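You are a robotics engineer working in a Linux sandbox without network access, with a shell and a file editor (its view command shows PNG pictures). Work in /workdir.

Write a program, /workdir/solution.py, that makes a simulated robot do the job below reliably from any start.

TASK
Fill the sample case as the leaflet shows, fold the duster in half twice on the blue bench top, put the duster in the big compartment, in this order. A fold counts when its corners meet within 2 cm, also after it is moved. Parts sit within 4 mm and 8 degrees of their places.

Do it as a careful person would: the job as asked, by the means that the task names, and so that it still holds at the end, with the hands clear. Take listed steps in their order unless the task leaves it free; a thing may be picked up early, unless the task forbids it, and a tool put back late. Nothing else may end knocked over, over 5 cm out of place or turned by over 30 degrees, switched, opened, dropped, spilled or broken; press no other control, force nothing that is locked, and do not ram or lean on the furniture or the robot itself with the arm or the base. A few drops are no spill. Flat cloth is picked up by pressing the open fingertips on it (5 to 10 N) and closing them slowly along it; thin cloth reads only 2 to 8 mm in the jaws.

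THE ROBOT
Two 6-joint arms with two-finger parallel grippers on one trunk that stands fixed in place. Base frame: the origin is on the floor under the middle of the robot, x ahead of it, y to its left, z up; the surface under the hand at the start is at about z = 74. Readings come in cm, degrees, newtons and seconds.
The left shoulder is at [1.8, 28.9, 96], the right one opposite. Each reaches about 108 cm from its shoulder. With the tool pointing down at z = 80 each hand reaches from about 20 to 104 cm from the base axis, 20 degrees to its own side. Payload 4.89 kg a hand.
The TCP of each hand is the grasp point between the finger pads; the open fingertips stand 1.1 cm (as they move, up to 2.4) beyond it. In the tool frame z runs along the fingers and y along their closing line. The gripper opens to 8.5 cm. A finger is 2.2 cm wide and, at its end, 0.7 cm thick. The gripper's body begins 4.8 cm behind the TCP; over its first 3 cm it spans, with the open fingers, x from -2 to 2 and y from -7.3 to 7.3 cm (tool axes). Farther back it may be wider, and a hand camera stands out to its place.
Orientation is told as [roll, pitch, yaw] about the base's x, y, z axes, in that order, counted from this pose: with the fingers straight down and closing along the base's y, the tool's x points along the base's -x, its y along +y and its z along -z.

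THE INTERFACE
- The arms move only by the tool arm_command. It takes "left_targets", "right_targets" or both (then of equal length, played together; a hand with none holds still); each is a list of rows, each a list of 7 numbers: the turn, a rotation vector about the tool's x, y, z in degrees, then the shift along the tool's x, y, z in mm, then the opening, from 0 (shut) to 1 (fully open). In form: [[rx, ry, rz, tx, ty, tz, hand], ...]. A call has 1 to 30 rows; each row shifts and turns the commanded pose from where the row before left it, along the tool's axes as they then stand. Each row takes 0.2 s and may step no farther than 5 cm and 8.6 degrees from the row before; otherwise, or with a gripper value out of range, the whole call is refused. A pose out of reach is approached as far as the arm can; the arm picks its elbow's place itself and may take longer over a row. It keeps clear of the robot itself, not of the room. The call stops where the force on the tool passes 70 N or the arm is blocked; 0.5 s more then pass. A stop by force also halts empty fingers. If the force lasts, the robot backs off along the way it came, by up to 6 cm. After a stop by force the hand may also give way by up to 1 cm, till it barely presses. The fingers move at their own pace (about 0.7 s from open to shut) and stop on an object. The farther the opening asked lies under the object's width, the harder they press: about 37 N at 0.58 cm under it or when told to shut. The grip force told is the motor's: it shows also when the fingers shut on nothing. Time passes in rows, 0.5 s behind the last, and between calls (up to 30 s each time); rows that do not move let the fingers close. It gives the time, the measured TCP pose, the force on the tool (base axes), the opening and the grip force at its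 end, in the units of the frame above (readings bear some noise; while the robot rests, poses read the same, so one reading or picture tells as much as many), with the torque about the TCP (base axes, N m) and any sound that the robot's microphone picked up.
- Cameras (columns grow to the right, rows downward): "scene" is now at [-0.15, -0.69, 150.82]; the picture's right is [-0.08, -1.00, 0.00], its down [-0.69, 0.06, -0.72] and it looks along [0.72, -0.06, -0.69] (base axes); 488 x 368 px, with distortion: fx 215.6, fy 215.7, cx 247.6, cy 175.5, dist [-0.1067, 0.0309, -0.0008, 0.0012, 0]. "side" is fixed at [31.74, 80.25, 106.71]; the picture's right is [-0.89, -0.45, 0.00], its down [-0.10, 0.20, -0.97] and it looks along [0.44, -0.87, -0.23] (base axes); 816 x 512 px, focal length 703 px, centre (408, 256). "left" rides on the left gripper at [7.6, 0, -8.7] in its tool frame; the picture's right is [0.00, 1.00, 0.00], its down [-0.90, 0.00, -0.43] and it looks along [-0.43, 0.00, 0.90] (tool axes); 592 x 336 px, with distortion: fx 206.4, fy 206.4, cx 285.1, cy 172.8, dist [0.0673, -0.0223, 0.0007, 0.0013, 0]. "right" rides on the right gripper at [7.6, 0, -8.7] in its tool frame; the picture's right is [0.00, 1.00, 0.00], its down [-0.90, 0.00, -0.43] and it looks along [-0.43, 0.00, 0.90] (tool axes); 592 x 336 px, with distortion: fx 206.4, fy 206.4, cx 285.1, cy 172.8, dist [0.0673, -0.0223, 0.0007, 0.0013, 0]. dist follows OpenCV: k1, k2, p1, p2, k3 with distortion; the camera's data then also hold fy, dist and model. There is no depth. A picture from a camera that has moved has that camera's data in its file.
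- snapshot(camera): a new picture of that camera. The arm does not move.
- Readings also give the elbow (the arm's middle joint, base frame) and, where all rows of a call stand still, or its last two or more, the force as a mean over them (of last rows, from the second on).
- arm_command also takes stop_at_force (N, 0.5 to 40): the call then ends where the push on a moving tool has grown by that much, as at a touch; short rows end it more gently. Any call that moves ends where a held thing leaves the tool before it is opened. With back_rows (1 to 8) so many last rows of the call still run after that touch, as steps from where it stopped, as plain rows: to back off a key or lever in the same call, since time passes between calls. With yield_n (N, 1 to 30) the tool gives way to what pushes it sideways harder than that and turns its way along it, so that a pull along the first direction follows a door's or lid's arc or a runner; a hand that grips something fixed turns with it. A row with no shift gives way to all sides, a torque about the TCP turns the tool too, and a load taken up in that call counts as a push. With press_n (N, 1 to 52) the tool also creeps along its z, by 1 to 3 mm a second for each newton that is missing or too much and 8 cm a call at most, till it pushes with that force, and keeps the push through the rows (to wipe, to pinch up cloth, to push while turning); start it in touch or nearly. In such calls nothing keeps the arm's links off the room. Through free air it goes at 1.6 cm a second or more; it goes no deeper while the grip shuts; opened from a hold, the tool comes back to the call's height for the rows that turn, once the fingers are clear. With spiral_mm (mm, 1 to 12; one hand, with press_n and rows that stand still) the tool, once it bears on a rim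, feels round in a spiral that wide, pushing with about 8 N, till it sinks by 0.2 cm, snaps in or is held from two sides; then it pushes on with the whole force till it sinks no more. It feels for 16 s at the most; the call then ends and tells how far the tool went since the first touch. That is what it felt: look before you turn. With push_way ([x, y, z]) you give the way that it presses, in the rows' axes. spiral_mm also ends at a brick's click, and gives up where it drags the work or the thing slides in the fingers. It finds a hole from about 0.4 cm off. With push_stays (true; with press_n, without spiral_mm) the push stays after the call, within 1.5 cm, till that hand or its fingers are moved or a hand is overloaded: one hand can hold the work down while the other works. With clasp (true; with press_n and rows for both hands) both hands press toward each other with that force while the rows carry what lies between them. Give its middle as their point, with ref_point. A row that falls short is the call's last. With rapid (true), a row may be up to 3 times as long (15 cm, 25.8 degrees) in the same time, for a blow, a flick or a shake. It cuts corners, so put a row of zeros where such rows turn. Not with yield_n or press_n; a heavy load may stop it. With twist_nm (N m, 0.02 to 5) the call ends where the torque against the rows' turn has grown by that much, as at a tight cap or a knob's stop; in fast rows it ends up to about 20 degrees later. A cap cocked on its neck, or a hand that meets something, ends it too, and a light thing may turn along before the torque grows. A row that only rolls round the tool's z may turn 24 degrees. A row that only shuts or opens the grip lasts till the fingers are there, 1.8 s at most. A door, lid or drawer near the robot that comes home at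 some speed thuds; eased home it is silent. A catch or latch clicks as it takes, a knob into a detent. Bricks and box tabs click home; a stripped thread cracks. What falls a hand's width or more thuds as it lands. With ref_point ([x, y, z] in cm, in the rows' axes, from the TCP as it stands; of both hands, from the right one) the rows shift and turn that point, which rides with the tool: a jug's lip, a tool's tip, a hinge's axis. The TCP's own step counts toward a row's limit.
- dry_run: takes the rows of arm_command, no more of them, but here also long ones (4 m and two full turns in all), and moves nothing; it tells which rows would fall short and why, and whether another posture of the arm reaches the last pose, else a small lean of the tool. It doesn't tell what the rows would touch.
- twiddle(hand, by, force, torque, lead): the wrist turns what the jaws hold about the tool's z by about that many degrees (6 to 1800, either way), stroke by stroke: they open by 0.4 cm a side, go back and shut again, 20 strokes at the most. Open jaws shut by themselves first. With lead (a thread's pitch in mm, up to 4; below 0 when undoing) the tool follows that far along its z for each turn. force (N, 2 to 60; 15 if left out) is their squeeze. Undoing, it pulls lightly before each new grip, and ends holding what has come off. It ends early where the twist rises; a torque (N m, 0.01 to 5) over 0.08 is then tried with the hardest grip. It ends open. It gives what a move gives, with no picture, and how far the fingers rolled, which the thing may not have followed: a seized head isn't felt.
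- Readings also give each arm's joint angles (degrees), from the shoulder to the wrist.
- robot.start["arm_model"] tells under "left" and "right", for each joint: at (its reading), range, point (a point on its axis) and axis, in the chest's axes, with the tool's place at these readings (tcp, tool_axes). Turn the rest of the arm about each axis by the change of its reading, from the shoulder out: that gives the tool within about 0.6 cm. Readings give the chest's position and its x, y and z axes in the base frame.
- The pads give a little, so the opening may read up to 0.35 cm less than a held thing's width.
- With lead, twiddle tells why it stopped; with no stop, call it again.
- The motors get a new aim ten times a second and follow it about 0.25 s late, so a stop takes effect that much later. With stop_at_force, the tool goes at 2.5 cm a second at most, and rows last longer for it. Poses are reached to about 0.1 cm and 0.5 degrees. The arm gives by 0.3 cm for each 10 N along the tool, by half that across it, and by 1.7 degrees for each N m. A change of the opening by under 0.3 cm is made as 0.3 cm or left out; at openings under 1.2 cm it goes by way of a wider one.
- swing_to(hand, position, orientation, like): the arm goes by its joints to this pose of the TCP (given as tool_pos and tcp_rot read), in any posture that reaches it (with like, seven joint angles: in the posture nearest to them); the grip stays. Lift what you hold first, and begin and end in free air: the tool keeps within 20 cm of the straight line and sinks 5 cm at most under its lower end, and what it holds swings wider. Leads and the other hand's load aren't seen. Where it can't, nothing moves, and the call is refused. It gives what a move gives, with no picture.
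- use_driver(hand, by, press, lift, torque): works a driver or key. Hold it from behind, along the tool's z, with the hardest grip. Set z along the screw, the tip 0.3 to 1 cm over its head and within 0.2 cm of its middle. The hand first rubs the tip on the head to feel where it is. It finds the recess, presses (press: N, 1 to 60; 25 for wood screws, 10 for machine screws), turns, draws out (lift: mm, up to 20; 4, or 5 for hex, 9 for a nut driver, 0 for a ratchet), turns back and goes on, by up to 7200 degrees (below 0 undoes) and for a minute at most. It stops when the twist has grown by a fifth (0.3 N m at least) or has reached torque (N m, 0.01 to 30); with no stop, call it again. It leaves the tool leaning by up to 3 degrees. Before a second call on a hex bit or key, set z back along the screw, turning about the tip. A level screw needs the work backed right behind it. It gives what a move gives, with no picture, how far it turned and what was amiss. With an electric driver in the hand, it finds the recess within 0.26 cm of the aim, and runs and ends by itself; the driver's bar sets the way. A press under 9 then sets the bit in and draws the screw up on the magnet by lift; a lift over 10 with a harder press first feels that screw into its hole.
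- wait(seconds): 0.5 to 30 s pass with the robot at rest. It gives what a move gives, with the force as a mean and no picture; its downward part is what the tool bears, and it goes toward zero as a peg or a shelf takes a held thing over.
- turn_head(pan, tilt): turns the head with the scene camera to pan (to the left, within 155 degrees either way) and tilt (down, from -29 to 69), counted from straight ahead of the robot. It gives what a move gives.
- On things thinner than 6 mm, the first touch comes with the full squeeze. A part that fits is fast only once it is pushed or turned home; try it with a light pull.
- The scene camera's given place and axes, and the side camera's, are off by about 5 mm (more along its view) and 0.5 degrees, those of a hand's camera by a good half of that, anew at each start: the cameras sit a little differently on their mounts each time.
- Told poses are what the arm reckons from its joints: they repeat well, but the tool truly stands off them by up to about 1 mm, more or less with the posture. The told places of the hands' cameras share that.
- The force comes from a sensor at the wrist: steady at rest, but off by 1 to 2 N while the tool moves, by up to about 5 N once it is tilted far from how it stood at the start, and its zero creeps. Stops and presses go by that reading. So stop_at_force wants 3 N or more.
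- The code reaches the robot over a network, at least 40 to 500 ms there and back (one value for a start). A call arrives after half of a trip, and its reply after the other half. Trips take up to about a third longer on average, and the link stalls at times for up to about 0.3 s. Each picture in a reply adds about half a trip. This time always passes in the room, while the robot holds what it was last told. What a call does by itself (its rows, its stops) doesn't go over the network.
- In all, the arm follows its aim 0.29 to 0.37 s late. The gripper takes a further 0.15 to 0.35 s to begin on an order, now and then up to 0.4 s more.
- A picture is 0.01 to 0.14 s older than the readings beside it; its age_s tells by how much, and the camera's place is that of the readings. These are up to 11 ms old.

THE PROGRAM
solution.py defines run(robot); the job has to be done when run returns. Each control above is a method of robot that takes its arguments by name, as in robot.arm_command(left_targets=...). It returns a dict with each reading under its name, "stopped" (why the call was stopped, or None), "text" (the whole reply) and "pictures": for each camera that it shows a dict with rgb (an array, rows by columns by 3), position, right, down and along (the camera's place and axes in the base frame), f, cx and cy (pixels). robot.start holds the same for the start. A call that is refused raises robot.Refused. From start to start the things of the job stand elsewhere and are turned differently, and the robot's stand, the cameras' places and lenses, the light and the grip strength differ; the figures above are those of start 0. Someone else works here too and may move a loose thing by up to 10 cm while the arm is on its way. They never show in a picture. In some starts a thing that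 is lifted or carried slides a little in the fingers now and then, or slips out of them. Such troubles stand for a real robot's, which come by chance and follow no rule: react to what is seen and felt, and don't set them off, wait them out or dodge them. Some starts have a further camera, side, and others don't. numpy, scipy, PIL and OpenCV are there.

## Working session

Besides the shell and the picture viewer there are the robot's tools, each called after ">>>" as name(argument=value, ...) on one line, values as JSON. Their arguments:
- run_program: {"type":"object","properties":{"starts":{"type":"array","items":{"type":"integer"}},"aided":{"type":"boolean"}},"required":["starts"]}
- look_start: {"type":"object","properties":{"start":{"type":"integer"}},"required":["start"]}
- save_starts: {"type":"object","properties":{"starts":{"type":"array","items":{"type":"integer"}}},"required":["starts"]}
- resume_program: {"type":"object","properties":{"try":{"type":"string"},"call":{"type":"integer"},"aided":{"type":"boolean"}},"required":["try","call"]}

Start 0 reads:
time_s: 0.0
left_tool_pos: [54.68, 12.4, 104.4]
left_tcp_rot: [0.0, -0.1, 0.0]
left_wrist_force: [0.0, 0.0, 0.0]
left_wrist_torque: [0.0, 0.0, 0.0]
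left_finger_gap: 8.51
left_grip_force: 0.1
left_joint angles: [17.7, 9.8, 0.0, 93.9, 103.8, 90.0, 17.7]
left_elbow: [12.69, 39.1, 137.91]
right_tool_pos: [61.34, -32.71, 104.95]
right_tcp_rot: [0.0, -0.1, 0.0]
right_wrist_force: [0.0, 0.0, 0.0]
right_wrist_torque: [0.0, 0.0, 0.0]
right_finger_gap: 8.51
right_grip_force: 0.1
right_joint angles: [-4.3, 8.5, 0.0, 94.6, 103.3, 90.0, -4.2]
right_elbow: [12.31, -41.81, 138.01]
chest position: [-0.01, -0.02, 95.98]
chest axes: [[1.0, -0.0002, 0.0], [0.0002, 1.0, 0.0], [0.0, 0.0, 1.0]]
head pan, tilt: [-4.7, 43.9]
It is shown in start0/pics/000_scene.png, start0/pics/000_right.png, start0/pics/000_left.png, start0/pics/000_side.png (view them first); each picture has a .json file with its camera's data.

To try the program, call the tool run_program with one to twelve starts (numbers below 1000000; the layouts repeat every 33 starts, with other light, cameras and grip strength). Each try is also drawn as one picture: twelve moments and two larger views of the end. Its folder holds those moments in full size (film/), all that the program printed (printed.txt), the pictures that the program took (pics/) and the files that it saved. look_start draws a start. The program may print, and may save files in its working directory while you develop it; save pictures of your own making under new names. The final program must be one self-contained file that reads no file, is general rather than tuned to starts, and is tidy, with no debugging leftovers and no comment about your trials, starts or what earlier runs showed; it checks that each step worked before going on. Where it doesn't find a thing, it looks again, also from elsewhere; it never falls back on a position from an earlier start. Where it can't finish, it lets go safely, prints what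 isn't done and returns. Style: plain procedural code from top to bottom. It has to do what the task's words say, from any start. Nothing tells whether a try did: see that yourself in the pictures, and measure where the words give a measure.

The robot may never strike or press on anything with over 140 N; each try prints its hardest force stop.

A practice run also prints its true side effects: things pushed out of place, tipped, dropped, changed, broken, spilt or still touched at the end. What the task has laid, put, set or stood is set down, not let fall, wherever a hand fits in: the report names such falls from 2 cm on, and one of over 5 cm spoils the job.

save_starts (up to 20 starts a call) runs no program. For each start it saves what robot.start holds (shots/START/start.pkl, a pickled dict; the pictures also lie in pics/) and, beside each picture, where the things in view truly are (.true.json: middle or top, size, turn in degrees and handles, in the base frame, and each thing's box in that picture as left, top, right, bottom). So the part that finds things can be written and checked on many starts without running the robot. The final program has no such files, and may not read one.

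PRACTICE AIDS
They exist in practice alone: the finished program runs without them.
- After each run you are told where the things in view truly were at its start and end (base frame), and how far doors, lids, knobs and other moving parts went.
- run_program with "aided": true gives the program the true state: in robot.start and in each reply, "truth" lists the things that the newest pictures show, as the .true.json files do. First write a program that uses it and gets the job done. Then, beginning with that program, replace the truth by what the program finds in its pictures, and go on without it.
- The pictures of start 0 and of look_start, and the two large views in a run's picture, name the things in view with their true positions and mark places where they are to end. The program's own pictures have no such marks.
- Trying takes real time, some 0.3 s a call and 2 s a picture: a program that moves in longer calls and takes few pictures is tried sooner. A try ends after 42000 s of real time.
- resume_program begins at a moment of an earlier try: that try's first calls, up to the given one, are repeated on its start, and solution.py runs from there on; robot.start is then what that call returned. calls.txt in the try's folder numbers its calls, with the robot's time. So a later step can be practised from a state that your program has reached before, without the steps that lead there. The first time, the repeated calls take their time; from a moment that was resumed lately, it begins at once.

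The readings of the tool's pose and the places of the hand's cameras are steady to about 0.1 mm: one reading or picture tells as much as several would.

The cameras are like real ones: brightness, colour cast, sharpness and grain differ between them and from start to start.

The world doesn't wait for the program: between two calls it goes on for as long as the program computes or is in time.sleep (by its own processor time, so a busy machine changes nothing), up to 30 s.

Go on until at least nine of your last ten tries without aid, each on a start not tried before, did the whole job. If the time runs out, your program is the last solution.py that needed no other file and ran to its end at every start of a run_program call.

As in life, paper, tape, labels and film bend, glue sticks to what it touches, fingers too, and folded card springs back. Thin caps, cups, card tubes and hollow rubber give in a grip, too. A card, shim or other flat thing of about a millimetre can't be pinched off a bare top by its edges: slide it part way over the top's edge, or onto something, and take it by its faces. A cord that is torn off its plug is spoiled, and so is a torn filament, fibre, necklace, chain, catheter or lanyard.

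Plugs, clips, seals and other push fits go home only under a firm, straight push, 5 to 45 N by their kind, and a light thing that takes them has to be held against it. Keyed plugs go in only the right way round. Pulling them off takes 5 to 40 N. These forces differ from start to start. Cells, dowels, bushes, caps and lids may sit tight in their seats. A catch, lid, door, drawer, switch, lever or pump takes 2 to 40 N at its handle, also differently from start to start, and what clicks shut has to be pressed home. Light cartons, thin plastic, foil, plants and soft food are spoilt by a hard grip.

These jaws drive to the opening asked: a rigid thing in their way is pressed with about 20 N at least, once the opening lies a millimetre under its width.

```bash
cd /workdir; ls -laR . | head -50; cat start0/pics/*.json; nproc; free -g; python3 -V; pip list 2>/dev/null
```

```text
.:
total 16
drwxr-xr-x  4 agent agent 4096 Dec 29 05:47 .
drwxr-xr-x 22 root  root  4096 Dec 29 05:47 ..
drwxr-xr-x  2 agent agent 4096 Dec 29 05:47 pics
drwxr-xr-x  3 agent agent 4096 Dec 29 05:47 start0

./pics:
total 8
drwxr-xr-x 2 agent agent 4096 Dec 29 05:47 .
drwxr-xr-x 4 agent agent 4096 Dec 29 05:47 ..

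./start0:
total 12
drwxr-xr-x 3 agent agent 4096 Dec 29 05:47 .
drwxr-xr-x 4 agent agent 4096 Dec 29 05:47 ..
drwxr-xr-x 2 agent agent 4096 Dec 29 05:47 pics

./start0/pics:
total 1404
drwxr-xr-x 2 agent agent   4096 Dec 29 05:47 .
drwxr-xr-x 3 agent agent   4096 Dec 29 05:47 ..
-rw-r--r-- 1 agent agent    271 Jan  1  1970 000_left.json
-rw-r--r-- 1 agent agent 233718 Jan  1  1970 000_left.png
-rw-r--r-- 1 agent agent    273 Jan  1  1970 000_right.json
-rw-r--r-- 1 agent agent 305689 Jan  1  1970 000_right.png
-rw-r--r-- 1 agent agent    276 Jan  1  1970 000_scene.json
-rw-r--r-- 1 agent agent 285898 Jan  1  1970 000_scene.png
-rw-r--r-- 1 agent agent    193 Jan  1  1970 000_side.json
-rw-r--r-- 1 agent agent 578793 Jan  1  1970 000_side.png
{"position": [47.11, 12.39, 112.9], "right": [-0.0015, 1.0, -0.0005], "down": [0.9025, 0.0016, 0.4308], "along": [0.4308, 0.0002, -0.9025], "f": 206.4, "cx": 285.1, "cy": 172.8, "fy": 206.4, "dist": [0.0673, -0.0223, 0.0007, 0.0013, 0], "model": "radial", "age_s": 0.032}{"position": [53.66, -32.71, 113.56], "right": [-0.0014, 1.0, -0.0006], "down": [0.9018, 0.0015, 0.4321], "along": [0.4321, 0.0001, -0.9018], "f": 206.4, "cx": 285.1, "cy": 172.8, "fy": 206.4, "dist": [0.0673, -0.0223, 0.0007, 0.0013, 0], "model": "radial", "age_s": 0.032}{"position": [-0.15, -0.69, 150.82], "right": [-0.0819, -0.9966, 0.0], "down": [-0.6907, 0.0568, -0.7209], "along": [0.7185, -0.0591, -0.6931], "f": 215.6, "cx": 247.6, "cy": 175.5, "fy": 215.7, "dist": [-0.1067, 0.0309, -0.0008, 0.0012, 0], "model": "radial", "age_s": 0.018}{"position": [31.74, 80.25, 106.71], "right": [-0.8917, -0.4527, 0.0], "down": [-0.102, 0.201, -0.9743], "along": [0.441, -0.8687, -0.2254], "f": 703.4, "cx": 408.0, "cy": 256.0, "age_s": 0.02}2
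               total        used        free      shared  buff/cache   available
Mem:               3           0           3           0           0           3
Swap:              0           0           0
Python 3.13.15
```

View /workdir/start0/pics/000_scene.png

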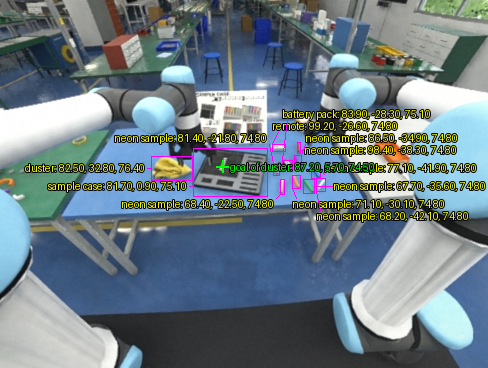

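View /workdir/start0/pics/000_right.png

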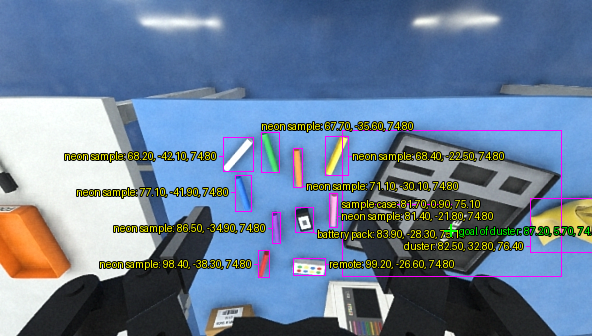

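View /workdir/start0/pics/000_left.png

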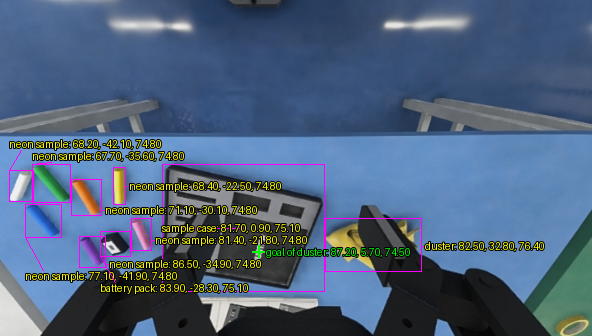

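View /workdir/start0/pics/000_side.png

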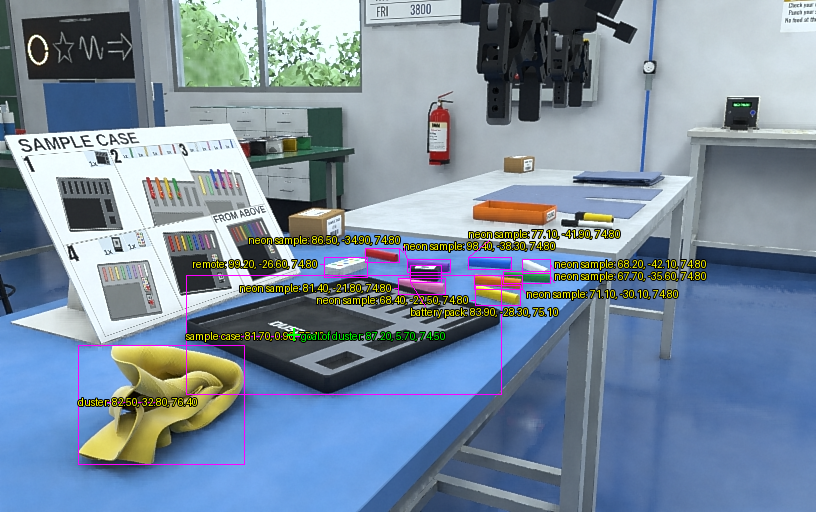

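>>> save_starts(starts=[0,1,2,3,4,5,6,7,8,9,10,11,12,13,14,15,16,17,18,19])

```text
shots/0: start.pkl, pics/000_scene.true.json, pics/000_right.true.json, pics/000_left.true.json, pics/000_side.true.json
shots/1: start.pkl, pics/000_scene.true.json, pics/000_right.true.json, pics/000_left.true.json, pics/000_side.true.json
shots/2: start.pkl, pics/000_scene.true.json, pics/000_right.true.json, pics/000_left.true.json, pics/000_side.true.json
shots/3: start.pkl, pics/000_scene.true.json, pics/000_right.true.json, pics/000_left.true.json, pics/000_side.true.json
shots/4: start.pkl, pics/000_scene.true.json, pics/000_right.true.json, pics/000_left.true.json, pics/000_side.true.json
shots/5: start.pkl, pics/000_scene.true.json, pics/000_right.true.json, pics/000_left.true.json, pics/000_side.true.json
shots/6: start.pkl, pics/000_scene.true.json, pics/000_right.true.json, pics/000_left.true.json, pics/000_side.true.json
shots/7: start.pkl, pics/000_scene.true.json, pics/000_right.true.json, pics/000_left.true.json, pics/000_side.true.json
shots/8: start.pkl, pics/000_scene.true.json, pics/000_right.true.json, pics/000_left.true.json, pics/000_side.true.json
shots/9: start.pkl, pics/000_scene.true.json, pics/000_right.true.json, pics/000_left.true.json, pics/000_side.true.json
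shots/10: start.pkl, pics/000_scene.true.json, pics/000_right.true.json, pics/000_left.true.json, pics/000_side.true.json
shots/11: start.pkl, pics/000_scene.true.json, pics/000_right.true.json, pics/000_left.true.json, pics/000_side.true.json
shots/12: start.pkl, pics/000_scene.true.json, pics/000_right.true.json, pics/000_left.true.json, pics/000_side.true.json
shots/13: start.pkl, pics/000_scene.true.json, pics/000_right.true.json, pics/000_left.true.json, pics/000_side.true.json
shots/14: start.pkl, pics/000_scene.true.json, pics/000_right.true.json, pics/000_left.true.json, pics/000_side.true.json
shots/15: start.pkl, pics/000_scene.true.json, pics/000_right.true.json, pics/000_left.true.json, pics/000_side.true.json
shots/16: start.pkl, pics/000_scene.true.json, pics/000_right.true.json, pics/000_left.true.json, pics/000_side.true.json
shots/17: start.pkl, pics/000_scene.true.json, pics/000_right.true.json, pics/000_left.true.json, pics/000_side.true.json
shots/18: start.pkl, pics/000_scene.true.json, pics/000_right.true.json, pics/000_left.true.json, pics/000_side.true.json
shots/19: start.pkl, pics/000_scene.true.json, pics/000_right.true.json, pics/000_left.true.json, pics/000_side.true.json
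```

>>> save_starts(starts=[20,21,22,23,24,25,26,27,28,29,30,31,32])

```text
shots/20: start.pkl, pics/000_scene.true.json, pics/000_right.true.json, pics/000_left.true.json, pics/000_side.true.json
shots/21: start.pkl, pics/000_scene.true.json, pics/000_right.true.json, pics/000_left.true.json, pics/000_side.true.json
shots/22: start.pkl, pics/000_scene.true.json, pics/000_right.true.json, pics/000_left.true.json, pics/000_side.true.json
shots/23: start.pkl, pics/000_scene.true.json, pics/000_right.true.json, pics/000_left.true.json, pics/000_side.true.json
shots/24: start.pkl, pics/000_scene.true.json, pics/000_right.true.json, pics/000_left.true.json, pics/000_side.true.json
shots/25: start.pkl, pics/000_scene.true.json, pics/000_right.true.json, pics/000_left.true.json, pics/000_side.true.json
shots/26: start.pkl, pics/000_scene.true.json, pics/000_right.true.json, pics/000_left.true.json, pics/000_side.true.json
shots/27: start.pkl, pics/000_scene.true.json, pics/000_right.true.json, pics/000_left.true.json, pics/000_side.true.json
shots/28: start.pkl, pics/000_scene.true.json, pics/000_right.true.json, pics/000_left.true.json, pics/000_side.true.json
shots/29: start.pkl, pics/000_scene.true.json, pics/000_right.true.json, pics/000_left.true.json, pics/000_side.true.json
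shots/30: start.pkl, pics/000_scene.true.json, pics/000_right.true.json, pics/000_left.true.json, pics/000_side.true.json
shots/31: start.pkl, pics/000_scene.true.json, pics/000_right.true.json, pics/000_left.true.json, pics/000_side.true.json
shots/32: start.pkl, pics/000_scene.true.json, pics/000_right.true.json, pics/000_left.true.json, pics/000_side.true.json
```

```bash
cd /workdir; ls shots/0 shots/0/pics; cat shots/0/pics/000_scene.true.json; echo; python3 -c "
import pickle
d=pickle.load(open('shots/0/start.pkl','rb'))
for k,v in d.items():
    if k=='pictures':
        for c,p in v.items(): print(c,{a:(b.shape if a=='rgb' else b) for a,b in p.items()})
    else: print(k,':',v)
"; python3 -c "
import numpy,scipy,cv2,PIL;print(numpy.__version__,scipy.__version__,cv2.__version__,PIL.__version__)"; python3 -c "import matplotlib"; python3 -c "import mujoco"
```

```text
shots/0:
pics
start.pkl

shots/0/pics:
000_left.json
000_left.png
000_left.true.json
000_right.json
000_right.png
000_right.true.json
000_scene.json
000_scene.png
000_scene.true.json
000_side.json
000_side.png
000_side.true.json
{"time_s": 0.0, "things": [{"name": "sample case", "centre": [81.7, 0.9, 75.1], "size": [29.0, 33.0, 2.2], "yaw": 165.0, "tilt": 0, "foot_top_z": [74.0, 76.2], "box": [193, 148, 267, 196]}, {"name": "neon sample", "centre": [98.4, -38.3, 74.8], "size": [1.2, 8.0, 1.5], "yaw": -103.0, "tilt": 0, "foot_top_z": [74.0, 75.5], "box": [297, 142, 300, 153]}, {"name": "neon sample", "centre": [71.1, -30.1, 74.8], "size": [1.2, 8.0, 1.5], "yaw": -85.0, "tilt": 0, "foot_top_z": [74.0, 75.5], "box": [292, 175, 300, 188]}, {"name": "neon sample", "centre": [68.4, -22.5, 74.8], "size": [1.2, 8.0, 1.5], "yaw": -107.0, "tilt": 0, "foot_top_z": [74.0, 75.5], "box": [280, 179, 284, 194]}, {"name":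 "neon sample", "centre": [67.7, -35.6, 74.8], "size": [1.2, 8.0, 1.5], "yaw": -75.0, "tilt": 0, "foot_top_z": [74.0, 75.5], "box": [303, 179, 314, 193]}, {"name": "neon sample", "centre": [77.1, -41.9, 74.8], "size": [1.2, 8.0, 1.5], "yaw": 101.0, "tilt": 0, "foot_top_z": [74.0, 75.5], "box": [311, 165, 320, 178]}, {"name": "neon sample", "centre": [86.5, -34.9, 74.8], "size": [1.2, 8.0, 1.5], "yaw": -86.0, "tilt": 0, "foot_top_z": [74.0, 75.5], "box": [294, 155, 301, 167]}, {"name": "neon sample", "centre": [81.4, -21.8, 74.8], "size": [1.2, 8.0, 1.5], "yaw": -87.0, "tilt": 0, "foot_top_z": [74.0, 75.5], "box": [273, 163, 279, 175]}, {"name": "neon sample", "centre": [68.2, -42.1, 74.8], "size": [1.2, 8.0, 1.5], "yaw": 48.0, "tilt": 0, "foot_top_z": [74.0, 75.5], "box": [316, 178, 325, 191]}, {"name": "remote", "centre": [99.2, -26.6, 74.8], "size": [3.4, 8.0, 1.7], "yaw": 173.0, "tilt": 0, "foot_top_z": [74.0, 75.7], "box": [272, 144, 285, 151]}, {"name": "battery pack", "centre": [83.9, -28.3, 75.1], "size": [3.0, 5.0, 2.2], "yaw": 105.0, "tilt": 0, "foot_top_z": [74.0, 76.2], "box": [282, 160, 292, 169]}, {"name": "duster", "centre": [82.5, 32.8, 76.4], "corners": [[91.5, 28.5, 74.5], [83.6, 42.7, 75.2], [78.6, 42.4, 76.4], [83.4, 22.0, 74.1]], "top_z": 82.3, "own_corners": [[78.6, 42.4, 76.4], [83.4, 36.8, 74.1], [91.5, 28.5, 74.5], [81.4, 40.2, 76.4]], "lies_open": 0.2, "box": [151, 156, 192, 180]}, {"name": "blue bench top", "top": [94.0, 10.0, 74.0], "size": [134.0, 66.0], "yaw": -90.0}, {"name": "big compartment", "top": [87.2, 5.7, 74.5], "size": [19.6, 19.6], "yaw": 165.0}]}
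stopped : None
text : time_s: 0.0
left_tool_pos: [54.68, 12.4, 104.4]
left_tcp_rot: [0.0, -0.1, 0.0]
left_wrist_force: [0.0, 0.0, 0.0]
left_wrist_torque: [0.0, 0.0, 0.0]
left_finger_gap: 8.51
left_grip_force: 0.1
left_joint angles: [17.7, 9.8, 0.0, 93.9, 103.8, 90.0, 17.7]
left_elbow: [12.69, 39.1, 137.91]
right_tool_pos: [61.34, -32.71, 104.95]
right_tcp_rot: [0.0, -0.1, 0.0]
right_wrist_force: [0.0, 0.0, 0.0]
right_wrist_torque: [0.0, 0.0, 0.0]
right_finger_gap: 8.51
right_grip_force: 0.1
right_joint angles: [-4.3, 8.5, 0.0, 94.6, 103.3, 90.0, -4.2]
right_elbow: [12.31, -41.81, 138.01]
chest position: [-0.01, -0.02, 95.98]
chest axes: [[1.0, -0.0002, 0.0], [0.0002, 1.0, 0.0], [0.0, 0.0, 1.0]]
head pan, tilt: [-4.7, 43.9]
time_s : 0.0
left_tool_pos : [54.68, 12.4, 104.4]
left_tcp_rot : [0.0, -0.1, 0.0]
left_wrist_force : [0.0, 0.0, 0.0]
left_wrist_torque : [0.0, 0.0, 0.0]
left_finger_gap : 8.51
left_grip_force : 0.1
left_joint angles : [17.7, 9.8, 0.0, 93.9, 103.8, 90.0, 17.7]
left_elbow : [12.69, 39.1, 137.91]
right_tool_pos : [61.34, -32.71, 104.95]
right_tcp_rot : [0.0, -0.1, 0.0]
right_wrist_force : [0.0, 0.0, 0.0]
right_wrist_torque : [0.0, 0.0, 0.0]
right_finger_gap : 8.51
right_grip_force : 0.1
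right_joint angles : [-4.3, 8.5, 0.0, 94.6, 103.3, 90.0, -4.2]
right_elbow : [12.31, -41.81, 138.01]
chest position : [-0.01, -0.02, 95.98]
chest axes : [[1.0, -0.0002, 0.0], [0.0002, 1.0, 0.0], [0.0, 0.0, 1.0]]
head pan, tilt : [-4.7, 43.9]
scene {'position': array([-1.5000e-01, -6.9000e-01,  1.5082e+02]), 'right': array([-0.0819, -0.9966,  0.    ]), 'down': array([-0.6907,  0.0568, -0.7209]), 'along': array([ 0.7185, -0.0591, -0.6931]), 'f': 215.6, 'cx': 247.6, 'cy': 175.5, 'fy': 215.7, 'dist': array([-0.1067,  0.0309, -0.0008,  0.0012,  0.    ]), 'model': 'radial', 'age_s': 0.018, 'rgb': (368, 488, 3)}
right {'position': array([ 53.66, -32.71, 113.56]), 'right': array([-1.4e-03,  1.0e+00, -6.0e-04]), 'down': array([0.9018, 0.0015, 0.4321]), 'along': array([ 4.321e-01,  1.000e-04, -9.018e-01]), 'f': 206.4, 'cx': 285.1, 'cy': 172.8, 'fy': 206.4, 'dist': array([ 0.0673, -0.0223,  0.0007,  0.0013,  0.    ]), 'model': 'radial', 'age_s': 0.032, 'rgb': (336, 592, 3)}
left {'position': array([ 47.11,  12.39, 112.9 ]), 'right': array([-1.5e-03,  1.0e+00, -5.0e-04]), 'down': array([0.9025, 0.0016, 0.4308]), 'along': array([ 4.308e-01,  2.000e-04, -9.025e-01]), 'f': 206.4, 'cx': 285.1, 'cy': 172.8, 'fy': 206.4, 'dist': array([ 0.0673, -0.0223,  0.0007,  0.0013,  0.    ]), 'model': 'radial', 'age_s': 0.032, 'rgb': (336, 592, 3)}
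side {'position': array([ 31.74,  80.25, 106.71]), 'right': array([-0.8917, -0.4527,  0.    ]), 'down': array([-0.102 ,  0.201 , -0.9743]), 'along': array([ 0.441 , -0.8687, -0.2254]), 'f': 703.4, 'cx': 408.0, 'cy': 256.0, 'age_s': 0.02, 'rgb': (512, 816, 3)}
arm_model : {'left': {'at': [17.66, 9.81, 0.0, 93.9, 103.77, 89.99, 17.66], 'range': [[-170.0, 170.0], [-95.0, 112.0], [0.0, 0.0], [2.0, 164.0], [-66.0, 273.0], [-170.0, 170.0], [-175.0, 175.0]], 'point': [[6.0, 42.0, 0.0], [1.81, 28.85, 0.0], [1.81, 28.85, 0.0], [12.69, 39.14, 41.88], [48.98, 27.58, 32.59], [45.12, 15.48, 32.59], [54.66, 12.44, 22.6]], 'axis': [[0.0, 0.0, -1.0], [0.3034, 0.9529, 0.0], [0.0, 0.0, 0.0], [0.3034, 0.9529, 0.0], [-0.3034, -0.9529, 0.0], [0.9529, -0.3034, 0.001], [-0.0009, 0.0004, 1.0]], 'slides': [False, False, False, False, False, False, False], 'tcp': [54.67, 12.43, 8.39], 'tool_axes': [[-1.0, 0.0001, -0.0009], [0.0001, 1.0, -0.0004], [0.0009, -0.0004, -1.0]]}, 'right': {'at': [-4.26, 8.5, 0.0, 94.63, 103.26, 90.03, -4.24], 'range': [[-170.0, 170.0], [-95.0, 112.0], [0.0, 0.0], [2.0, 164.0], [-66.0, 273.0], [-170.0, 170.0], [-175.0, 175.0]], 'point': [[6.0, -42.0, 0.0], [7.03, -28.24, 0.0], [7.03, -28.24, 0.0], [12.32, -41.77, 42.03], [50.39, -44.6, 33.13], [51.33, -31.94, 33.13], [61.32, -32.69, 23.15]], 'axis': [[0.0, 0.0, 1.0], [0.0743, 0.9972, 0.0], [0.0, 0.0, 0.0], [0.0743, 0.9972, 0.0], [-0.0743, -0.9972, 0.0], [-0.9972, 0.0743, -0.0023], [0.0022, -0.0008, -1.0]], 'slides': [False, False, False, False, False, False, False], 'tcp': [61.36, -32.7, 8.95], 'tool_axes': [[-1.0, 0.0003, -0.0022], [0.0003, 1.0, -0.0008], [0.0022, -0.0008, -1.0]]}}
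2.3.5 1.16.1 4.12.0 12.3.0Traceback (most recent call last):
  File "<string>", line 1, in <module>
    import matplotlib
ModuleNotFoundError: No module named 'matplotlib'
```

```bash
cd /workdir; mkdir -p tmp; cat > summ.py <<'E'
import pickle,json,os
import numpy as np
for s in range(33):
    d=pickle.load(open(f'shots/{s}/start.pkl','rb'))
    T={}
    things=[]
    for c in ['scene','left','right','side']:
        p=f'shots/{s}/pics/000_{c}.true.json'
        if os.path.exists(p):
            for t in json.load(open(p))['things']:
                k=(t['name'],tuple(t.get('centre',t.get('top'))))
                T[k]=t
    print(s,list(d['pictures']),d['left_tool_pos'],d['right_tool_pos'],d['chest position'],d['head pan, tilt'])
    ns=[]
    for k,t in T.items():
        if t['name']=='neon sample': ns.append((t['centre'][0],t['centre'][1],t['yaw'],t['size']))
        else: print('    ',t['name'],t.get('centre',t.get('top')),t.get('size'),t.get('yaw'),t.get('lies_open',''),t.get('top_z',''))
    a=np.array([n[:2] for n in ns]);print('    ',len(ns),a.min(0),a.max(0),set(tuple(n[3]) for n in ns))
E
python3 summ.py
```

```text
0 ['scene', 'right', 'left', 'side'] [54.68, 12.4, 104.4] [61.34, -32.71, 104.95] [-0.01, -0.02, 95.98] [-4.7, 43.9]
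     sample case [81.7, 0.9, 75.1] [29.0, 33.0, 2.2] 165.0  
     remote [99.2, -26.6, 74.8] [3.4, 8.0, 1.7] 173.0  
     battery pack [83.9, -28.3, 75.1] [3.0, 5.0, 2.2] 105.0  
     duster [82.5, 32.8, 76.4] None None 0.2 82.3
     blue bench top [94.0, 10.0, 74.0] [134.0, 66.0] -90.0  
     big compartment [87.2, 5.7, 74.5] [19.6, 19.6] 165.0  
     8 [ 67.7 -42.1] [ 98.4 -21.8] {(1.2, 8.0, 1.5)}
1 ['scene', 'right', 'left', 'side'] [51.23, 22.86, 104.25] [54.66, -25.94, 102.83] [0.0, 0.02, 96.0] [-11.4, 40.6]
     sample case [77.6, 3.5, 75.1] [29.0, 33.0, 2.2] 176.0  
     remote [94.3, -20.1, 74.8] [3.4, 8.0, 1.7] 164.0  
     battery pack [90.4, -39.3, 75.1] [3.0, 5.0, 2.2] 70.0  
     duster [82.9, 30.2, 75.7] None None 0.27 79.1
     blue bench top [94.0, 10.0, 74.0] [134.0, 66.0] -90.0  
     big compartment [82.1, 9.2, 74.5] [19.6, 19.6] 176.0  
     8 [ 63.5 -37.5] [106.2 -21.3] {(1.2, 8.0, 1.5)}
2 ['scene', 'right', 'left', 'side'] [62.6, 15.4, 102.86] [54.18, -38.45, 99.96] [-0.01, -0.01, 96.0] [0.1, 39.8]
     sample case [87.3, -7.3, 75.1] [29.0, 33.0, 2.2] 86.0  
     remote [87.6, -53.2, 74.8] [3.4, 8.0, 1.7] 86.0  
     battery pack [81.1, -31.3, 75.1] [3.0, 5.0, 2.2] -103.0  
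     duster [81.3, 24.0, 75.8] None None 0.21 80.1
     blue bench top [99.0, 0.0, 74.0] [134.0, 66.0] -90.0  
     big compartment [93.0, -11.7, 74.5] [19.6, 19.6] 86.0  
     8 [ 68.9 -55.5] [102.3 -29.2] {(1.2, 8.0, 1.5)}
3 ['scene', 'right', 'left', 'side'] [56.62, 27.8, 99.67] [66.81, -23.06, 104.89] [0.01, 0.01, 96.01] [1.4, 43.6]
     sample case [83.3, 12.6, 75.1] [29.0, 33.0, 2.2] -93.0  
     remote [93.4, -17.0, 74.8] [3.4, 8.0, 1.7] 14.0  
     battery pack [88.1, -32.9, 75.1] [3.0, 5.0, 2.2] 134.0  
     duster [77.5, 35.8, 75.7] None None 0.25 78.8
     blue bench top [94.0, 20.0, 74.0] [134.0, 66.0] -90.0  
     big compartment [77.5, 16.9, 74.5] [19.6, 19.6] -93.0  
     8 [ 64.4 -39.5] [85.8 -6.1] {(1.2, 8.0, 1.5)}
4 ['scene', 'right', 'left', 'side'] [62.98, 24.71, 97.84] [67.21, -37.08, 106.37] [-0.01, 0.01, 96.0] [-6.8, 43.7]
     sample case [79.9, 1.5, 75.1] [29.0, 33.0, 2.2] 82.0  
     remote [86.8, -33.4, 74.8] [3.4, 8.0, 1.7] -107.0  
     battery pack [103.0, -29.0, 75.1] [3.0, 5.0, 2.2] -63.0  
     duster [77.2, 32.3, 75.7] None None 0.27 79.0
     blue bench top [94.0, 10.0, 74.0] [134.0, 66.0] -90.0  
     big compartment [85.3, -3.3, 74.5] [19.6, 19.6] 82.0  
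     8 [ 63.5 -42.8] [ 95.9 -20. ] {(1.2, 8.0, 1.5)}
5 ['scene', 'right', 'left', 'side'] [60.91, 23.06, 105.69] [67.0, -36.69, 99.63] [0.0, 0.0, 96.0] [-6.4, 45.1]
     sample case [78.0, 2.9, 75.1] [29.0, 33.0, 2.2] -86.0  
     remote [87.2, -18.5, 74.8] [3.4, 8.0, 1.7] 50.0  
     battery pack [95.8, -25.2, 75.1] [3.0, 5.0, 2.2] -92.0  
     duster [83.7, 26.8, 76.1] None None 0.2 80.8
     blue bench top [94.0, 10.0, 74.0] [134.0, 66.0] -90.0  
     big compartment [71.7, 6.4, 74.5] [19.6, 19.6] -86.0  
     8 [ 63.5 -48.1] [ 88.1 -20.3] {(1.2, 8.0, 1.5)}
6 ['scene', 'right', 'left', 'side'] [62.9, 23.38, 100.12] [64.21, -26.11, 103.56] [-0.01, 0.01, 96.0] [-7.8, 44.7]
     sample case [79.7, 0.2, 75.1] [29.0, 33.0, 2.2] -98.0  
     remote [77.8, -42.4, 74.8] [3.4, 8.0, 1.7] -135.0  
     battery pack [98.5, -20.8, 75.1] [3.0, 5.0, 2.2] -133.0  
     duster [84.2, 28.3, 76.4] None None 0.2 82.6
     blue bench top [94.0, 10.0, 74.0] [134.0, 66.0] -90.0  
     big compartment [74.3, 5.0, 74.5] [19.6, 19.6] -98.0  
     8 [ 61.9 -44.2] [ 88.8 -20.3] {(1.2, 8.0, 1.5)}
7 ['scene', 'right', 'left', 'side'] [55.65, 6.46, 102.78] [59.26, -48.2, 102.69] [0.01, -0.0, 96.0] [0.3, 44.8]
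     sample case [80.0, -8.9, 75.1] [29.0, 33.0, 2.2] 107.0  
     remote [81.8, -35.6, 74.8] [3.4, 8.0, 1.7] -4.0  
     battery pack [69.9, -46.4, 75.1] [3.0, 5.0, 2.2] -44.0  
     duster [81.5, 26.0, 75.7] None None 0.24 79.3
     blue bench top [94.0, 0.0, 74.0] [134.0, 66.0] -90.0  
     big compartment [86.9, -11.0, 74.5] [19.6, 19.6] 107.0  
     8 [ 62.4 -55.9] [ 96.4 -32.9] {(1.2, 8.0, 1.5)}
8 ['scene', 'right', 'left', 'side'] [70.86, 23.45, 97.99] [57.57, -32.06, 103.37] [-0.01, 0.0, 96.0] [2.0, 38.5]
     sample case [79.2, -2.4, 75.1] [29.0, 33.0, 2.2] 7.0  
     remote [92.5, -25.5, 74.8] [3.4, 8.0, 1.7] 105.0  
     battery pack [83.9, -50.3, 75.1] [3.0, 5.0, 2.2] 43.0  
     duster [79.2, 26.8, 75.8] None None 0.19 80.0
     blue bench top [94.0, 5.0, 74.0] [134.0, 66.0] -90.0  
     big compartment [76.0, -8.9, 74.5] [19.6, 19.6] 7.0  
     8 [ 67.8 -49.6] [ 92.9 -26.3] {(1.2, 8.0, 1.5)}
9 ['scene', 'right', 'left', 'side'] [53.0, 18.29, 104.96] [60.36, -35.27, 103.61] [0.0, -0.01, 96.01] [2.0, 43.7]
     sample case [82.2, 0.7, 75.1] [29.0, 33.0, 2.2] -91.0  
     remote [96.4, -31.5, 74.8] [3.4, 8.0, 1.7] 67.0  
     battery pack [88.5, -19.8, 75.1] [3.0, 5.0, 2.2] -175.0  
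     duster [82.9, 25.2, 75.7] None None 0.27 79.1
     blue bench top [94.0, 5.0, 74.0] [134.0, 66.0] -90.0  
     big compartment [76.2, 4.8, 74.5] [19.6, 19.6] -91.0  
     8 [ 61.9 -50.4] [ 94.  -24.2] {(1.2, 8.0, 1.5)}
10 ['scene', 'right', 'left', 'side'] [57.1, 17.28, 99.5] [51.72, -37.46, 100.3] [0.01, 0.02, 96.0] [0.8, 35.6]
     sample case [86.1, -5.6, 75.1] [29.0, 33.0, 2.2] -87.0  
     remote [96.3, -30.4, 74.8] [3.4, 8.0, 1.7] -8.0  
     battery pack [88.8, -55.8, 75.1] [3.0, 5.0, 2.2] 116.0  
     duster [87.9, 20.2, 75.7] None None 0.27 79.1
     blue bench top [99.0, 0.0, 74.0] [134.0, 66.0] -90.0  
     big compartment [80.0, -1.9, 74.5] [19.6, 19.6] -87.0  
     8 [ 68.8 -49.7] [105.  -26.7] {(1.2, 8.0, 1.5)}
11 ['scene', 'right', 'left', 'side'] [53.73, 16.08, 104.9] [64.15, -25.55, 103.3] [0.01, -0.02, 95.99] [-0.9, 44.8]
     sample case [76.8, 5.5, 75.1] [29.0, 33.0, 2.2] -90.0  
     remote [94.8, -27.0, 74.8] [3.4, 8.0, 1.7] 177.0  
     battery pack [96.3, -38.7, 75.1] [3.0, 5.0, 2.2] 47.0  
     duster [77.9, 31.1, 76.1] None None 0.21 82.3
     blue bench top [94.0, 15.0, 74.0] [134.0, 66.0] -90.0  
     big compartment [70.8, 9.5, 74.5] [19.6, 19.6] -90.0  
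     8 [ 64.1 -39.1] [ 94.8 -13.8] {(1.2, 8.0, 1.5)}
12 ['scene', 'right', 'left', 'side'] [63.91, 15.14, 101.67] [53.25, -28.86, 103.64] [0.01, -0.0, 96.0] [-4.9, 44.4]
     sample case [81.0, 3.4, 75.1] [29.0, 33.0, 2.2] -5.0  
     remote [75.0, -43.0, 74.8] [3.4, 8.0, 1.7] 41.0  
     battery pack [82.7, -21.8, 75.1] [3.0, 5.0, 2.2] -33.0  
     duster [86.8, 34.9, 75.6] None None 0.28 78.8
     blue bench top [94.0, 10.0, 74.0] [134.0, 66.0] -90.0  
     big compartment [76.5, -2.3, 74.5] [19.6, 19.6] -5.0  
     8 [ 64.1 -45.4] [ 97.5 -18.8] {(1.2, 8.0, 1.5)}
13 ['scene', 'right', 'left', 'side'] [51.88, 21.43, 101.68] [66.44, -37.78, 103.88] [0.01, -0.02, 95.99] [-5.4, 39.3]
     sample case [83.1, 4.8, 75.1] [29.0, 33.0, 2.2] -89.0  
     remote [92.3, -20.0, 74.8] [3.4, 8.0, 1.7] -121.0  
     battery pack [97.5, -44.9, 75.1] [3.0, 5.0, 2.2] 129.0  
     duster [82.2, 26.4, 76.3] None None 0.2 80.5
     blue bench top [94.0, 10.0, 74.0] [134.0, 66.0] -90.0  
     big compartment [77.0, 8.6, 74.5] [19.6, 19.6] -89.0  
     8 [ 61.7 -47.1] [ 87.1 -14.7] {(1.2, 8.0, 1.5)}
14 ['scene', 'right', 'left', 'side'] [55.72, 24.59, 108.17] [63.52, -25.19, 101.02] [0.01, -0.01, 95.99] [2.5, 46.0]
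     sample case [79.6, 16.0, 75.1] [29.0, 33.0, 2.2] -91.0  
     remote [95.0, -8.9, 74.8] [3.4, 8.0, 1.7] 167.0  
     battery pack [105.1, -22.6, 75.1] [3.0, 5.0, 2.2] 75.0  
     duster [82.9, 40.2, 75.7] None None 0.27 79.1
     blue bench top [94.0, 20.0, 74.0] [134.0, 66.0] -90.0  
     big compartment [73.7, 20.1, 74.5] [19.6, 19.6] -91.0  
     8 [ 60.5 -33.6] [85.8 -4.1] {(1.2, 8.0, 1.5)}
15 ['scene', 'right', 'left', 'side'] [53.31, 17.37, 107.83] [66.46, -38.93, 108.34] [0.01, -0.02, 96.01] [-2.9, 43.8]
     sample case [79.5, 2.5, 75.1] [29.0, 33.0, 2.2] 4.0  
     remote [100.5, -25.6, 74.8] [3.4, 8.0, 1.7] 18.0  
     battery pack [91.4, -33.1, 75.1] [3.0, 5.0, 2.2] 170.0  
     duster [80.0, 35.2, 76.6] None None 0.18 82.5
     blue bench top [94.0, 10.0, 74.0] [134.0, 66.0] -90.0  
     big compartment [75.9, -3.8, 74.5] [19.6, 19.6] 4.0  
     8 [ 60.3 -46.7] [103.3 -19.2] {(1.2, 8.0, 1.5)}
16 ['scene', 'right', 'left', 'side'] [56.03, -1.27, 106.66] [53.65, -47.52, 102.32] [-0.0, 0.0, 95.99] [-2.3, 44.0]
     sample case [82.3, -21.3, 75.1] [29.0, 33.0, 2.2] 87.0  
     remote [97.2, -44.3, 74.8] [3.4, 8.0, 1.7] -87.0  
     battery pack [65.8, -60.6, 75.1] [3.0, 5.0, 2.2] -128.0  
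     duster [79.3, 15.8, 75.9] None None 0.2 79.5
     blue bench top [94.0, -10.0, 74.0] [134.0, 66.0] -90.0  
     big compartment [88.1, -25.6, 74.5] [19.6, 19.6] 87.0  
     8 [ 65.8 -62.5] [ 96.3 -40.9] {(1.2, 8.0, 1.5)}
17 ['scene', 'right', 'left', 'side'] [66.94, 26.45, 101.55] [58.63, -32.53, 102.73] [-0.01, 0.02, 96.01] [-0.5, 36.3]
     sample case [82.2, -0.5, 75.1] [29.0, 33.0, 2.2] 93.0  
     remote [93.4, -34.2, 74.8] [3.4, 8.0, 1.7] -55.0  
     battery pack [103.0, -20.1, 75.1] [3.0, 5.0, 2.2] -51.0  
     duster [88.6, 32.0, 75.8] None None 0.21 79.9
     blue bench top [99.0, 10.0, 74.0] [134.0, 66.0] -90.0  
     big compartment [88.4, -4.2, 74.5] [19.6, 19.6] 93.0  
     8 [ 69. -46.] [ 92.5 -19.3] {(1.2, 8.0, 1.5)}
18 ['scene', 'right', 'left', 'side'] [52.95, 18.33, 106.95] [62.29, -41.03, 101.0] [-0.01, -0.0, 96.01] [3.6, 44.2]
     sample case [80.9, -7.4, 75.1] [29.0, 33.0, 2.2] -93.0  
     remote [104.7, -37.0, 74.8] [3.4, 8.0, 1.7] -145.0  
     battery pack [88.8, -31.2, 75.1] [3.0, 5.0, 2.2] -161.0  
     duster [81.7, 28.1, 76.2] None None 0.21 80.1
     blue bench top [94.0, 5.0, 74.0] [134.0, 66.0] -90.0  
     big compartment [75.1, -3.1, 74.5] [19.6, 19.6] -93.0  
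     8 [ 63.9 -46.2] [ 83.5 -27.6] {(1.2, 8.0, 1.5)}
19 ['scene', 'right', 'left', 'side'] [55.79, 25.25, 103.61] [64.69, -25.86, 99.83] [-0.01, 0.01, 95.99] [-4.2, 43.9]
     sample case [79.8, 4.3, 75.1] [29.0, 33.0, 2.2] -88.0  
     remote [85.4, -28.0, 74.8] [3.4, 8.0, 1.7] -75.0  
     battery pack [101.5, -28.4, 75.1] [3.0, 5.0, 2.2] 2.0  
     duster [82.9, 30.2, 75.7] None None 0.27 79.1
     blue bench top [94.0, 10.0, 74.0] [134.0, 66.0] -90.0  
     big compartment [73.6, 8.1, 74.5] [19.6, 19.6] -88.0  
     8 [ 62.3 -46.4] [107.3 -17.9] {(1.2, 8.0, 1.5)}
20 ['scene', 'right', 'left', 'side'] [56.07, -0.17, 103.12] [37.08, -50.01, 103.91] [0.0, 0.01, 95.99] [-6.1, 35.4]
     sample case [80.4, -29.0, 75.1] [29.0, 33.0, 2.2] -89.0  
     remote [95.6, -52.9, 74.8] [3.4, 8.0, 1.7] -114.0  
     battery pack [99.0, -61.4, 75.1] [3.0, 5.0, 2.2] 155.0  
     duster [76.4, 4.1, 75.7] None None 0.21 79.5
     blue bench top [94.0, -20.0, 74.0] [134.0, 66.0] -90.0  
     big compartment [74.3, -25.1, 74.5] [19.6, 19.6] -89.0  
     8 [ 62.2 -76.5] [ 88.8 -47.3] {(1.2, 8.0, 1.5)}
21 ['scene', 'right', 'left', 'side'] [68.64, 22.87, 103.23] [60.47, -32.46, 101.41] [0.02, 0.01, 95.99] [-4.7, 45.1]
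     sample case [78.7, 8.3, 75.1] [29.0, 33.0, 2.2] -100.0  
     remote [83.3, -23.7, 74.8] [3.4, 8.0, 1.7] -82.0  
     battery pack [95.6, -27.8, 75.1] [3.0, 5.0, 2.2] 107.0  
     duster [87.2, 33.9, 75.7] None None 0.28 78.7
     blue bench top [94.0, 15.0, 74.0] [134.0, 66.0] -90.0  
     big compartment [73.5, 13.2, 74.5] [19.6, 19.6] -100.0  
     8 [ 64.1 -43.6] [ 99.3 -15.2] {(1.2, 8.0, 1.5)}
22 ['scene', 'right', 'left', 'side'] [67.81, 30.43, 108.09] [59.74, -30.53, 99.5] [0.03, -0.0, 96.02] [-2.6, 45.5]
     sample case [77.4, 7.6, 75.1] [29.0, 33.0, 2.2] -174.0  
     remote [94.8, -33.5, 74.8] [3.4, 8.0, 1.7] -133.0  
     battery pack [87.3, -19.4, 75.1] [3.0, 5.0, 2.2] 76.0  
     duster [86.1, 39.0, 76.1] None None 0.2 81.4
     blue bench top [94.0, 15.0, 74.0] [134.0, 66.0] -90.0  
     big compartment [80.7, 14.0, 74.5] [19.6, 19.6] -174.0  
     8 [ 63.1 -42.6] [ 80.1 -16. ] {(1.2, 8.0, 1.5)}
23 ['scene', 'right', 'left', 'side'] [52.29, 40.79, 106.82] [41.68, -55.68, 107.74] [-0.0, 0.01, 96.0] [3.8, 39.3]
     sample case [82.0, 22.6, 75.1] [29.0, 33.0, 2.2] 2.0  
     remote [92.4, -7.5, 74.8] [3.4, 8.0, 1.7] 58.0  
     battery pack [90.8, -20.0, 75.1] [3.0, 5.0, 2.2] 26.0  
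     duster [78.8, 54.8, 75.8] None None 0.2 80.2
     blue bench top [94.0, 30.0, 74.0] [134.0, 66.0] -90.0  
     big compartment [78.2, 16.5, 74.5] [19.6, 19.6] 2.0  
     8 [ 65.  -27.3] [84.6  1.7] {(1.2, 8.0, 1.5)}
24 ['scene', 'right', 'left', 'side'] [63.83, 26.7, 99.73] [59.03, -31.98, 106.18] [0.01, -0.01, 96.0] [-7.0, 41.5]
     sample case [87.0, 3.2, 75.1] [29.0, 33.0, 2.2] -98.0  
     remote [85.8, -26.7, 74.8] [3.4, 8.0, 1.7] -15.0  
     battery pack [88.7, -44.4, 75.1] [3.0, 5.0, 2.2] -12.0  
     duster [87.1, 34.7, 75.7] None None 0.25 78.9
     blue bench top [99.0, 10.0, 74.0] [134.0, 66.0] -90.0  
     big compartment [81.6, 8.0, 74.5] [19.6, 19.6] -98.0  
     8 [ 69.5 -45.7] [104.1 -19.1] {(1.2, 8.0, 1.5)}
25 ['scene', 'right', 'left', 'side'] [60.31, 13.26, 102.95] [61.84, -35.57, 98.9] [0.01, -0.01, 96.01] [-11.8, 37.4]
     sample case [81.0, -5.0, 75.1] [29.0, 33.0, 2.2] 175.0  
     remote [84.1, -31.0, 74.8] [3.4, 8.0, 1.7] 51.0  
     battery pack [87.6, -49.3, 75.1] [3.0, 5.0, 2.2] -6.0  
     duster [91.8, 30.0, 76.0] None None 0.2 79.9
     blue bench top [99.0, 5.0, 74.0] [134.0, 66.0] -90.0  
     big compartment [85.5, 0.6, 74.5] [19.6, 19.6] 175.0  
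     8 [ 67.3 -54.7] [104.1 -17.4] {(1.2, 8.0, 1.5)}
26 ['scene', 'right', 'left', 'side'] [51.93, 21.13, 108.38] [67.86, -33.89, 98.04] [0.01, -0.02, 96.0] [-3.0, 42.5]
     sample case [82.0, 8.4, 75.1] [29.0, 33.0, 2.2] -92.0  
     remote [97.9, -30.5, 74.8] [3.4, 8.0, 1.7] -94.0  
     battery pack [107.6, -26.8, 75.1] [3.0, 5.0, 2.2] 54.0  
     duster [88.3, 32.0, 76.3] None None 0.21 81.0
     blue bench top [99.0, 15.0, 74.0] [134.0, 66.0] -90.0  
     big compartment [76.2, 12.6, 74.5] [19.6, 19.6] -92.0  
     8 [ 65.1 -38.7] [ 92.5 -10. ] {(1.2, 8.0, 1.5)}
27 ['scene', 'right', 'left', 'side'] [58.04, 31.38, 100.55] [63.51, -32.57, 106.18] [-0.0, -0.01, 96.02] [-1.2, 41.8]
     sample case [84.0, 11.2, 75.1] [29.0, 33.0, 2.2] -84.0  
     remote [100.5, -12.1, 74.8] [3.4, 8.0, 1.7] -87.0  
     battery pack [91.0, -23.4, 75.1] [3.0, 5.0, 2.2] 41.0  
     duster [87.2, 42.3, 76.2] None None 0.19 81.8
     blue bench top [99.0, 20.0, 74.0] [134.0, 66.0] -90.0  
     big compartment [77.6, 14.6, 74.5] [19.6, 19.6] -84.0  
     8 [ 69.3 -36.8] [100.9  -9.3] {(1.2, 8.0, 1.5)}
28 ['scene', 'right', 'left', 'side'] [57.89, 24.69, 107.5] [65.39, -23.1, 105.28] [0.02, 0.02, 96.0] [-2.0, 32.7]
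     sample case [80.6, 9.9, 75.1] [29.0, 33.0, 2.2] -89.0  
     remote [90.7, -12.9, 74.8] [3.4, 8.0, 1.7] -63.0  
     battery pack [77.3, -27.2, 75.1] [3.0, 5.0, 2.2] -8.0  
     duster [80.9, 44.0, 76.5] None None 0.19 81.6
     blue bench top [94.0, 20.0, 74.0] [134.0, 66.0] -90.0  
     big compartment [74.5, 13.7, 74.5] [19.6, 19.6] -89.0  
     8 [ 64.7 -39.4] [ 97.5 -13. ] {(1.2, 8.0, 1.5)}
29 ['scene', 'right', 'left', 'side'] [67.41, 17.67, 102.65] [72.88, -34.57, 97.78] [-0.02, 0.01, 95.99] [-3.9, 43.3]
     sample case [79.3, 3.1, 75.1] [29.0, 33.0, 2.2] -93.0  
     remote [91.8, -18.3, 74.8] [3.4, 8.0, 1.7] -110.0  
     battery pack [96.4, -29.0, 75.1] [3.0, 5.0, 2.2] -80.0  
     duster [84.6, 37.3, 76.5] None None 0.18 82.7
     blue bench top [94.0, 10.0, 74.0] [134.0, 66.0] -90.0  
     big compartment [73.6, 7.4, 74.5] [19.6, 19.6] -93.0  
     8 [ 64.9 -45.4] [ 97.4 -23.3] {(1.2, 8.0, 1.5)}
30 ['scene', 'right', 'left', 'side'] [56.91, 23.88, 103.56] [57.56, -21.84, 100.87] [0.0, 0.01, 95.99] [-8.7, 40.9]
     sample case [77.0, 1.8, 75.1] [29.0, 33.0, 2.2] -2.0  
     remote [80.4, -24.8, 74.8] [3.4, 8.0, 1.7] 83.0  
     battery pack [91.4, -33.8, 75.1] [3.0, 5.0, 2.2] 44.0  
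     duster [86.1, 32.0, 76.4] None None 0.19 80.7
     blue bench top [94.0, 10.0, 74.0] [134.0, 66.0] -90.0  
     big compartment [72.8, -4.1, 74.5] [19.6, 19.6] -2.0  
     8 [ 63.  -44.9] [100.5 -11.1] {(1.2, 8.0, 1.5)}
31 ['scene', 'right', 'left', 'side'] [62.42, 29.01, 108.16] [67.54, -27.47, 98.95] [0.0, 0.02, 96.0] [0.9, 44.3]
     sample case [80.8, 11.0, 75.1] [29.0, 33.0, 2.2] 163.0  
     remote [90.3, -22.1, 74.8] [3.4, 8.0, 1.7] 163.0  
     battery pack [96.7, -20.4, 75.1] [3.0, 5.0, 2.2] -2.0  
     duster [83.4, 44.2, 75.7] None None 0.26 78.9
     blue bench top [94.0, 20.0, 74.0] [134.0, 66.0] -90.0  
     big compartment [86.4, 15.5, 74.5] [19.6, 19.6] 163.0  
     8 [ 60.  -36.6] [ 84.3 -11.7] {(1.2, 8.0, 1.5)}
32 ['scene', 'right', 'left', 'side'] [52.92, 18.45, 104.43] [69.74, -34.61, 98.42] [-0.0, -0.02, 96.0] [-4.8, 44.9]
     sample case [82.7, 3.9, 75.1] [29.0, 33.0, 2.2] -96.0  
     remote [97.8, -34.9, 74.8] [3.4, 8.0, 1.7] 85.0  
     battery pack [85.3, -40.1, 75.1] [3.0, 5.0, 2.2] 162.0  
     duster [84.6, 28.8, 76.0] None None 0.2 80.0
     blue bench top [94.0, 10.0, 74.0] [134.0, 66.0] -90.0  
     big compartment [77.2, 8.5, 74.5] [19.6, 19.6] -96.0  
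     8 [ 68.2 -47.2] [ 88.3 -20.1] {(1.2, 8.0, 1.5)}
```

```bash
cd /workdir; cat > mont.py <<'E'
import sys,cv2,numpy as np
def mont(ims,cols,w=None):
    h=max(i.shape[0] for i in ims);W=max(i.shape[1] for i in ims)
    rows=(len(ims)+cols-1)//cols
    M=np.zeros((rows*h,cols*W,3),np.uint8)
    for k,i in enumerate(ims):
        if i.ndim==2:i=cv2.cvtColor(i,cv2.COLOR_GRAY2BGR)
        M[k//cols*h:k//cols*h+i.shape[0],k%cols*W:k%cols*W+i.shape[1]]=i
    return M
if __name__=='__main__':
    out=sys.argv[1];cols=int(sys.argv[2]);sc=float(sys.argv[3])
    ims=[]
    for f in sys.argv[4:]:
        i=cv2.imread(f);i=cv2.resize(i,None,fx=sc,fy=sc,interpolation=cv2.INTER_CUBIC if sc>1 else cv2.INTER_AREA)
        cv2.putText(i,f[-28:],(3,12),0,0.4,(0,255,255),1);ims.append(i)
    cv2.imwrite(out,mont(ims,cols))
E
python3 mont.py tmp/a.png 2 1 shots/{0,1,2,3,4,5}/pics/000_side.png; python3 mont.py tmp/b.png 3 1.2 shots/{0,1,2,3,4,5,6,7,8}/pics/000_scene.png; ls shots/1/pics
```

```text
000_left.json
000_left.png
000_left.true.json
000_right.json
000_right.png
000_right.true.json
000_scene.json
000_scene.png
000_scene.true.json
000_side.json
000_side.png
000_side.true.json
```

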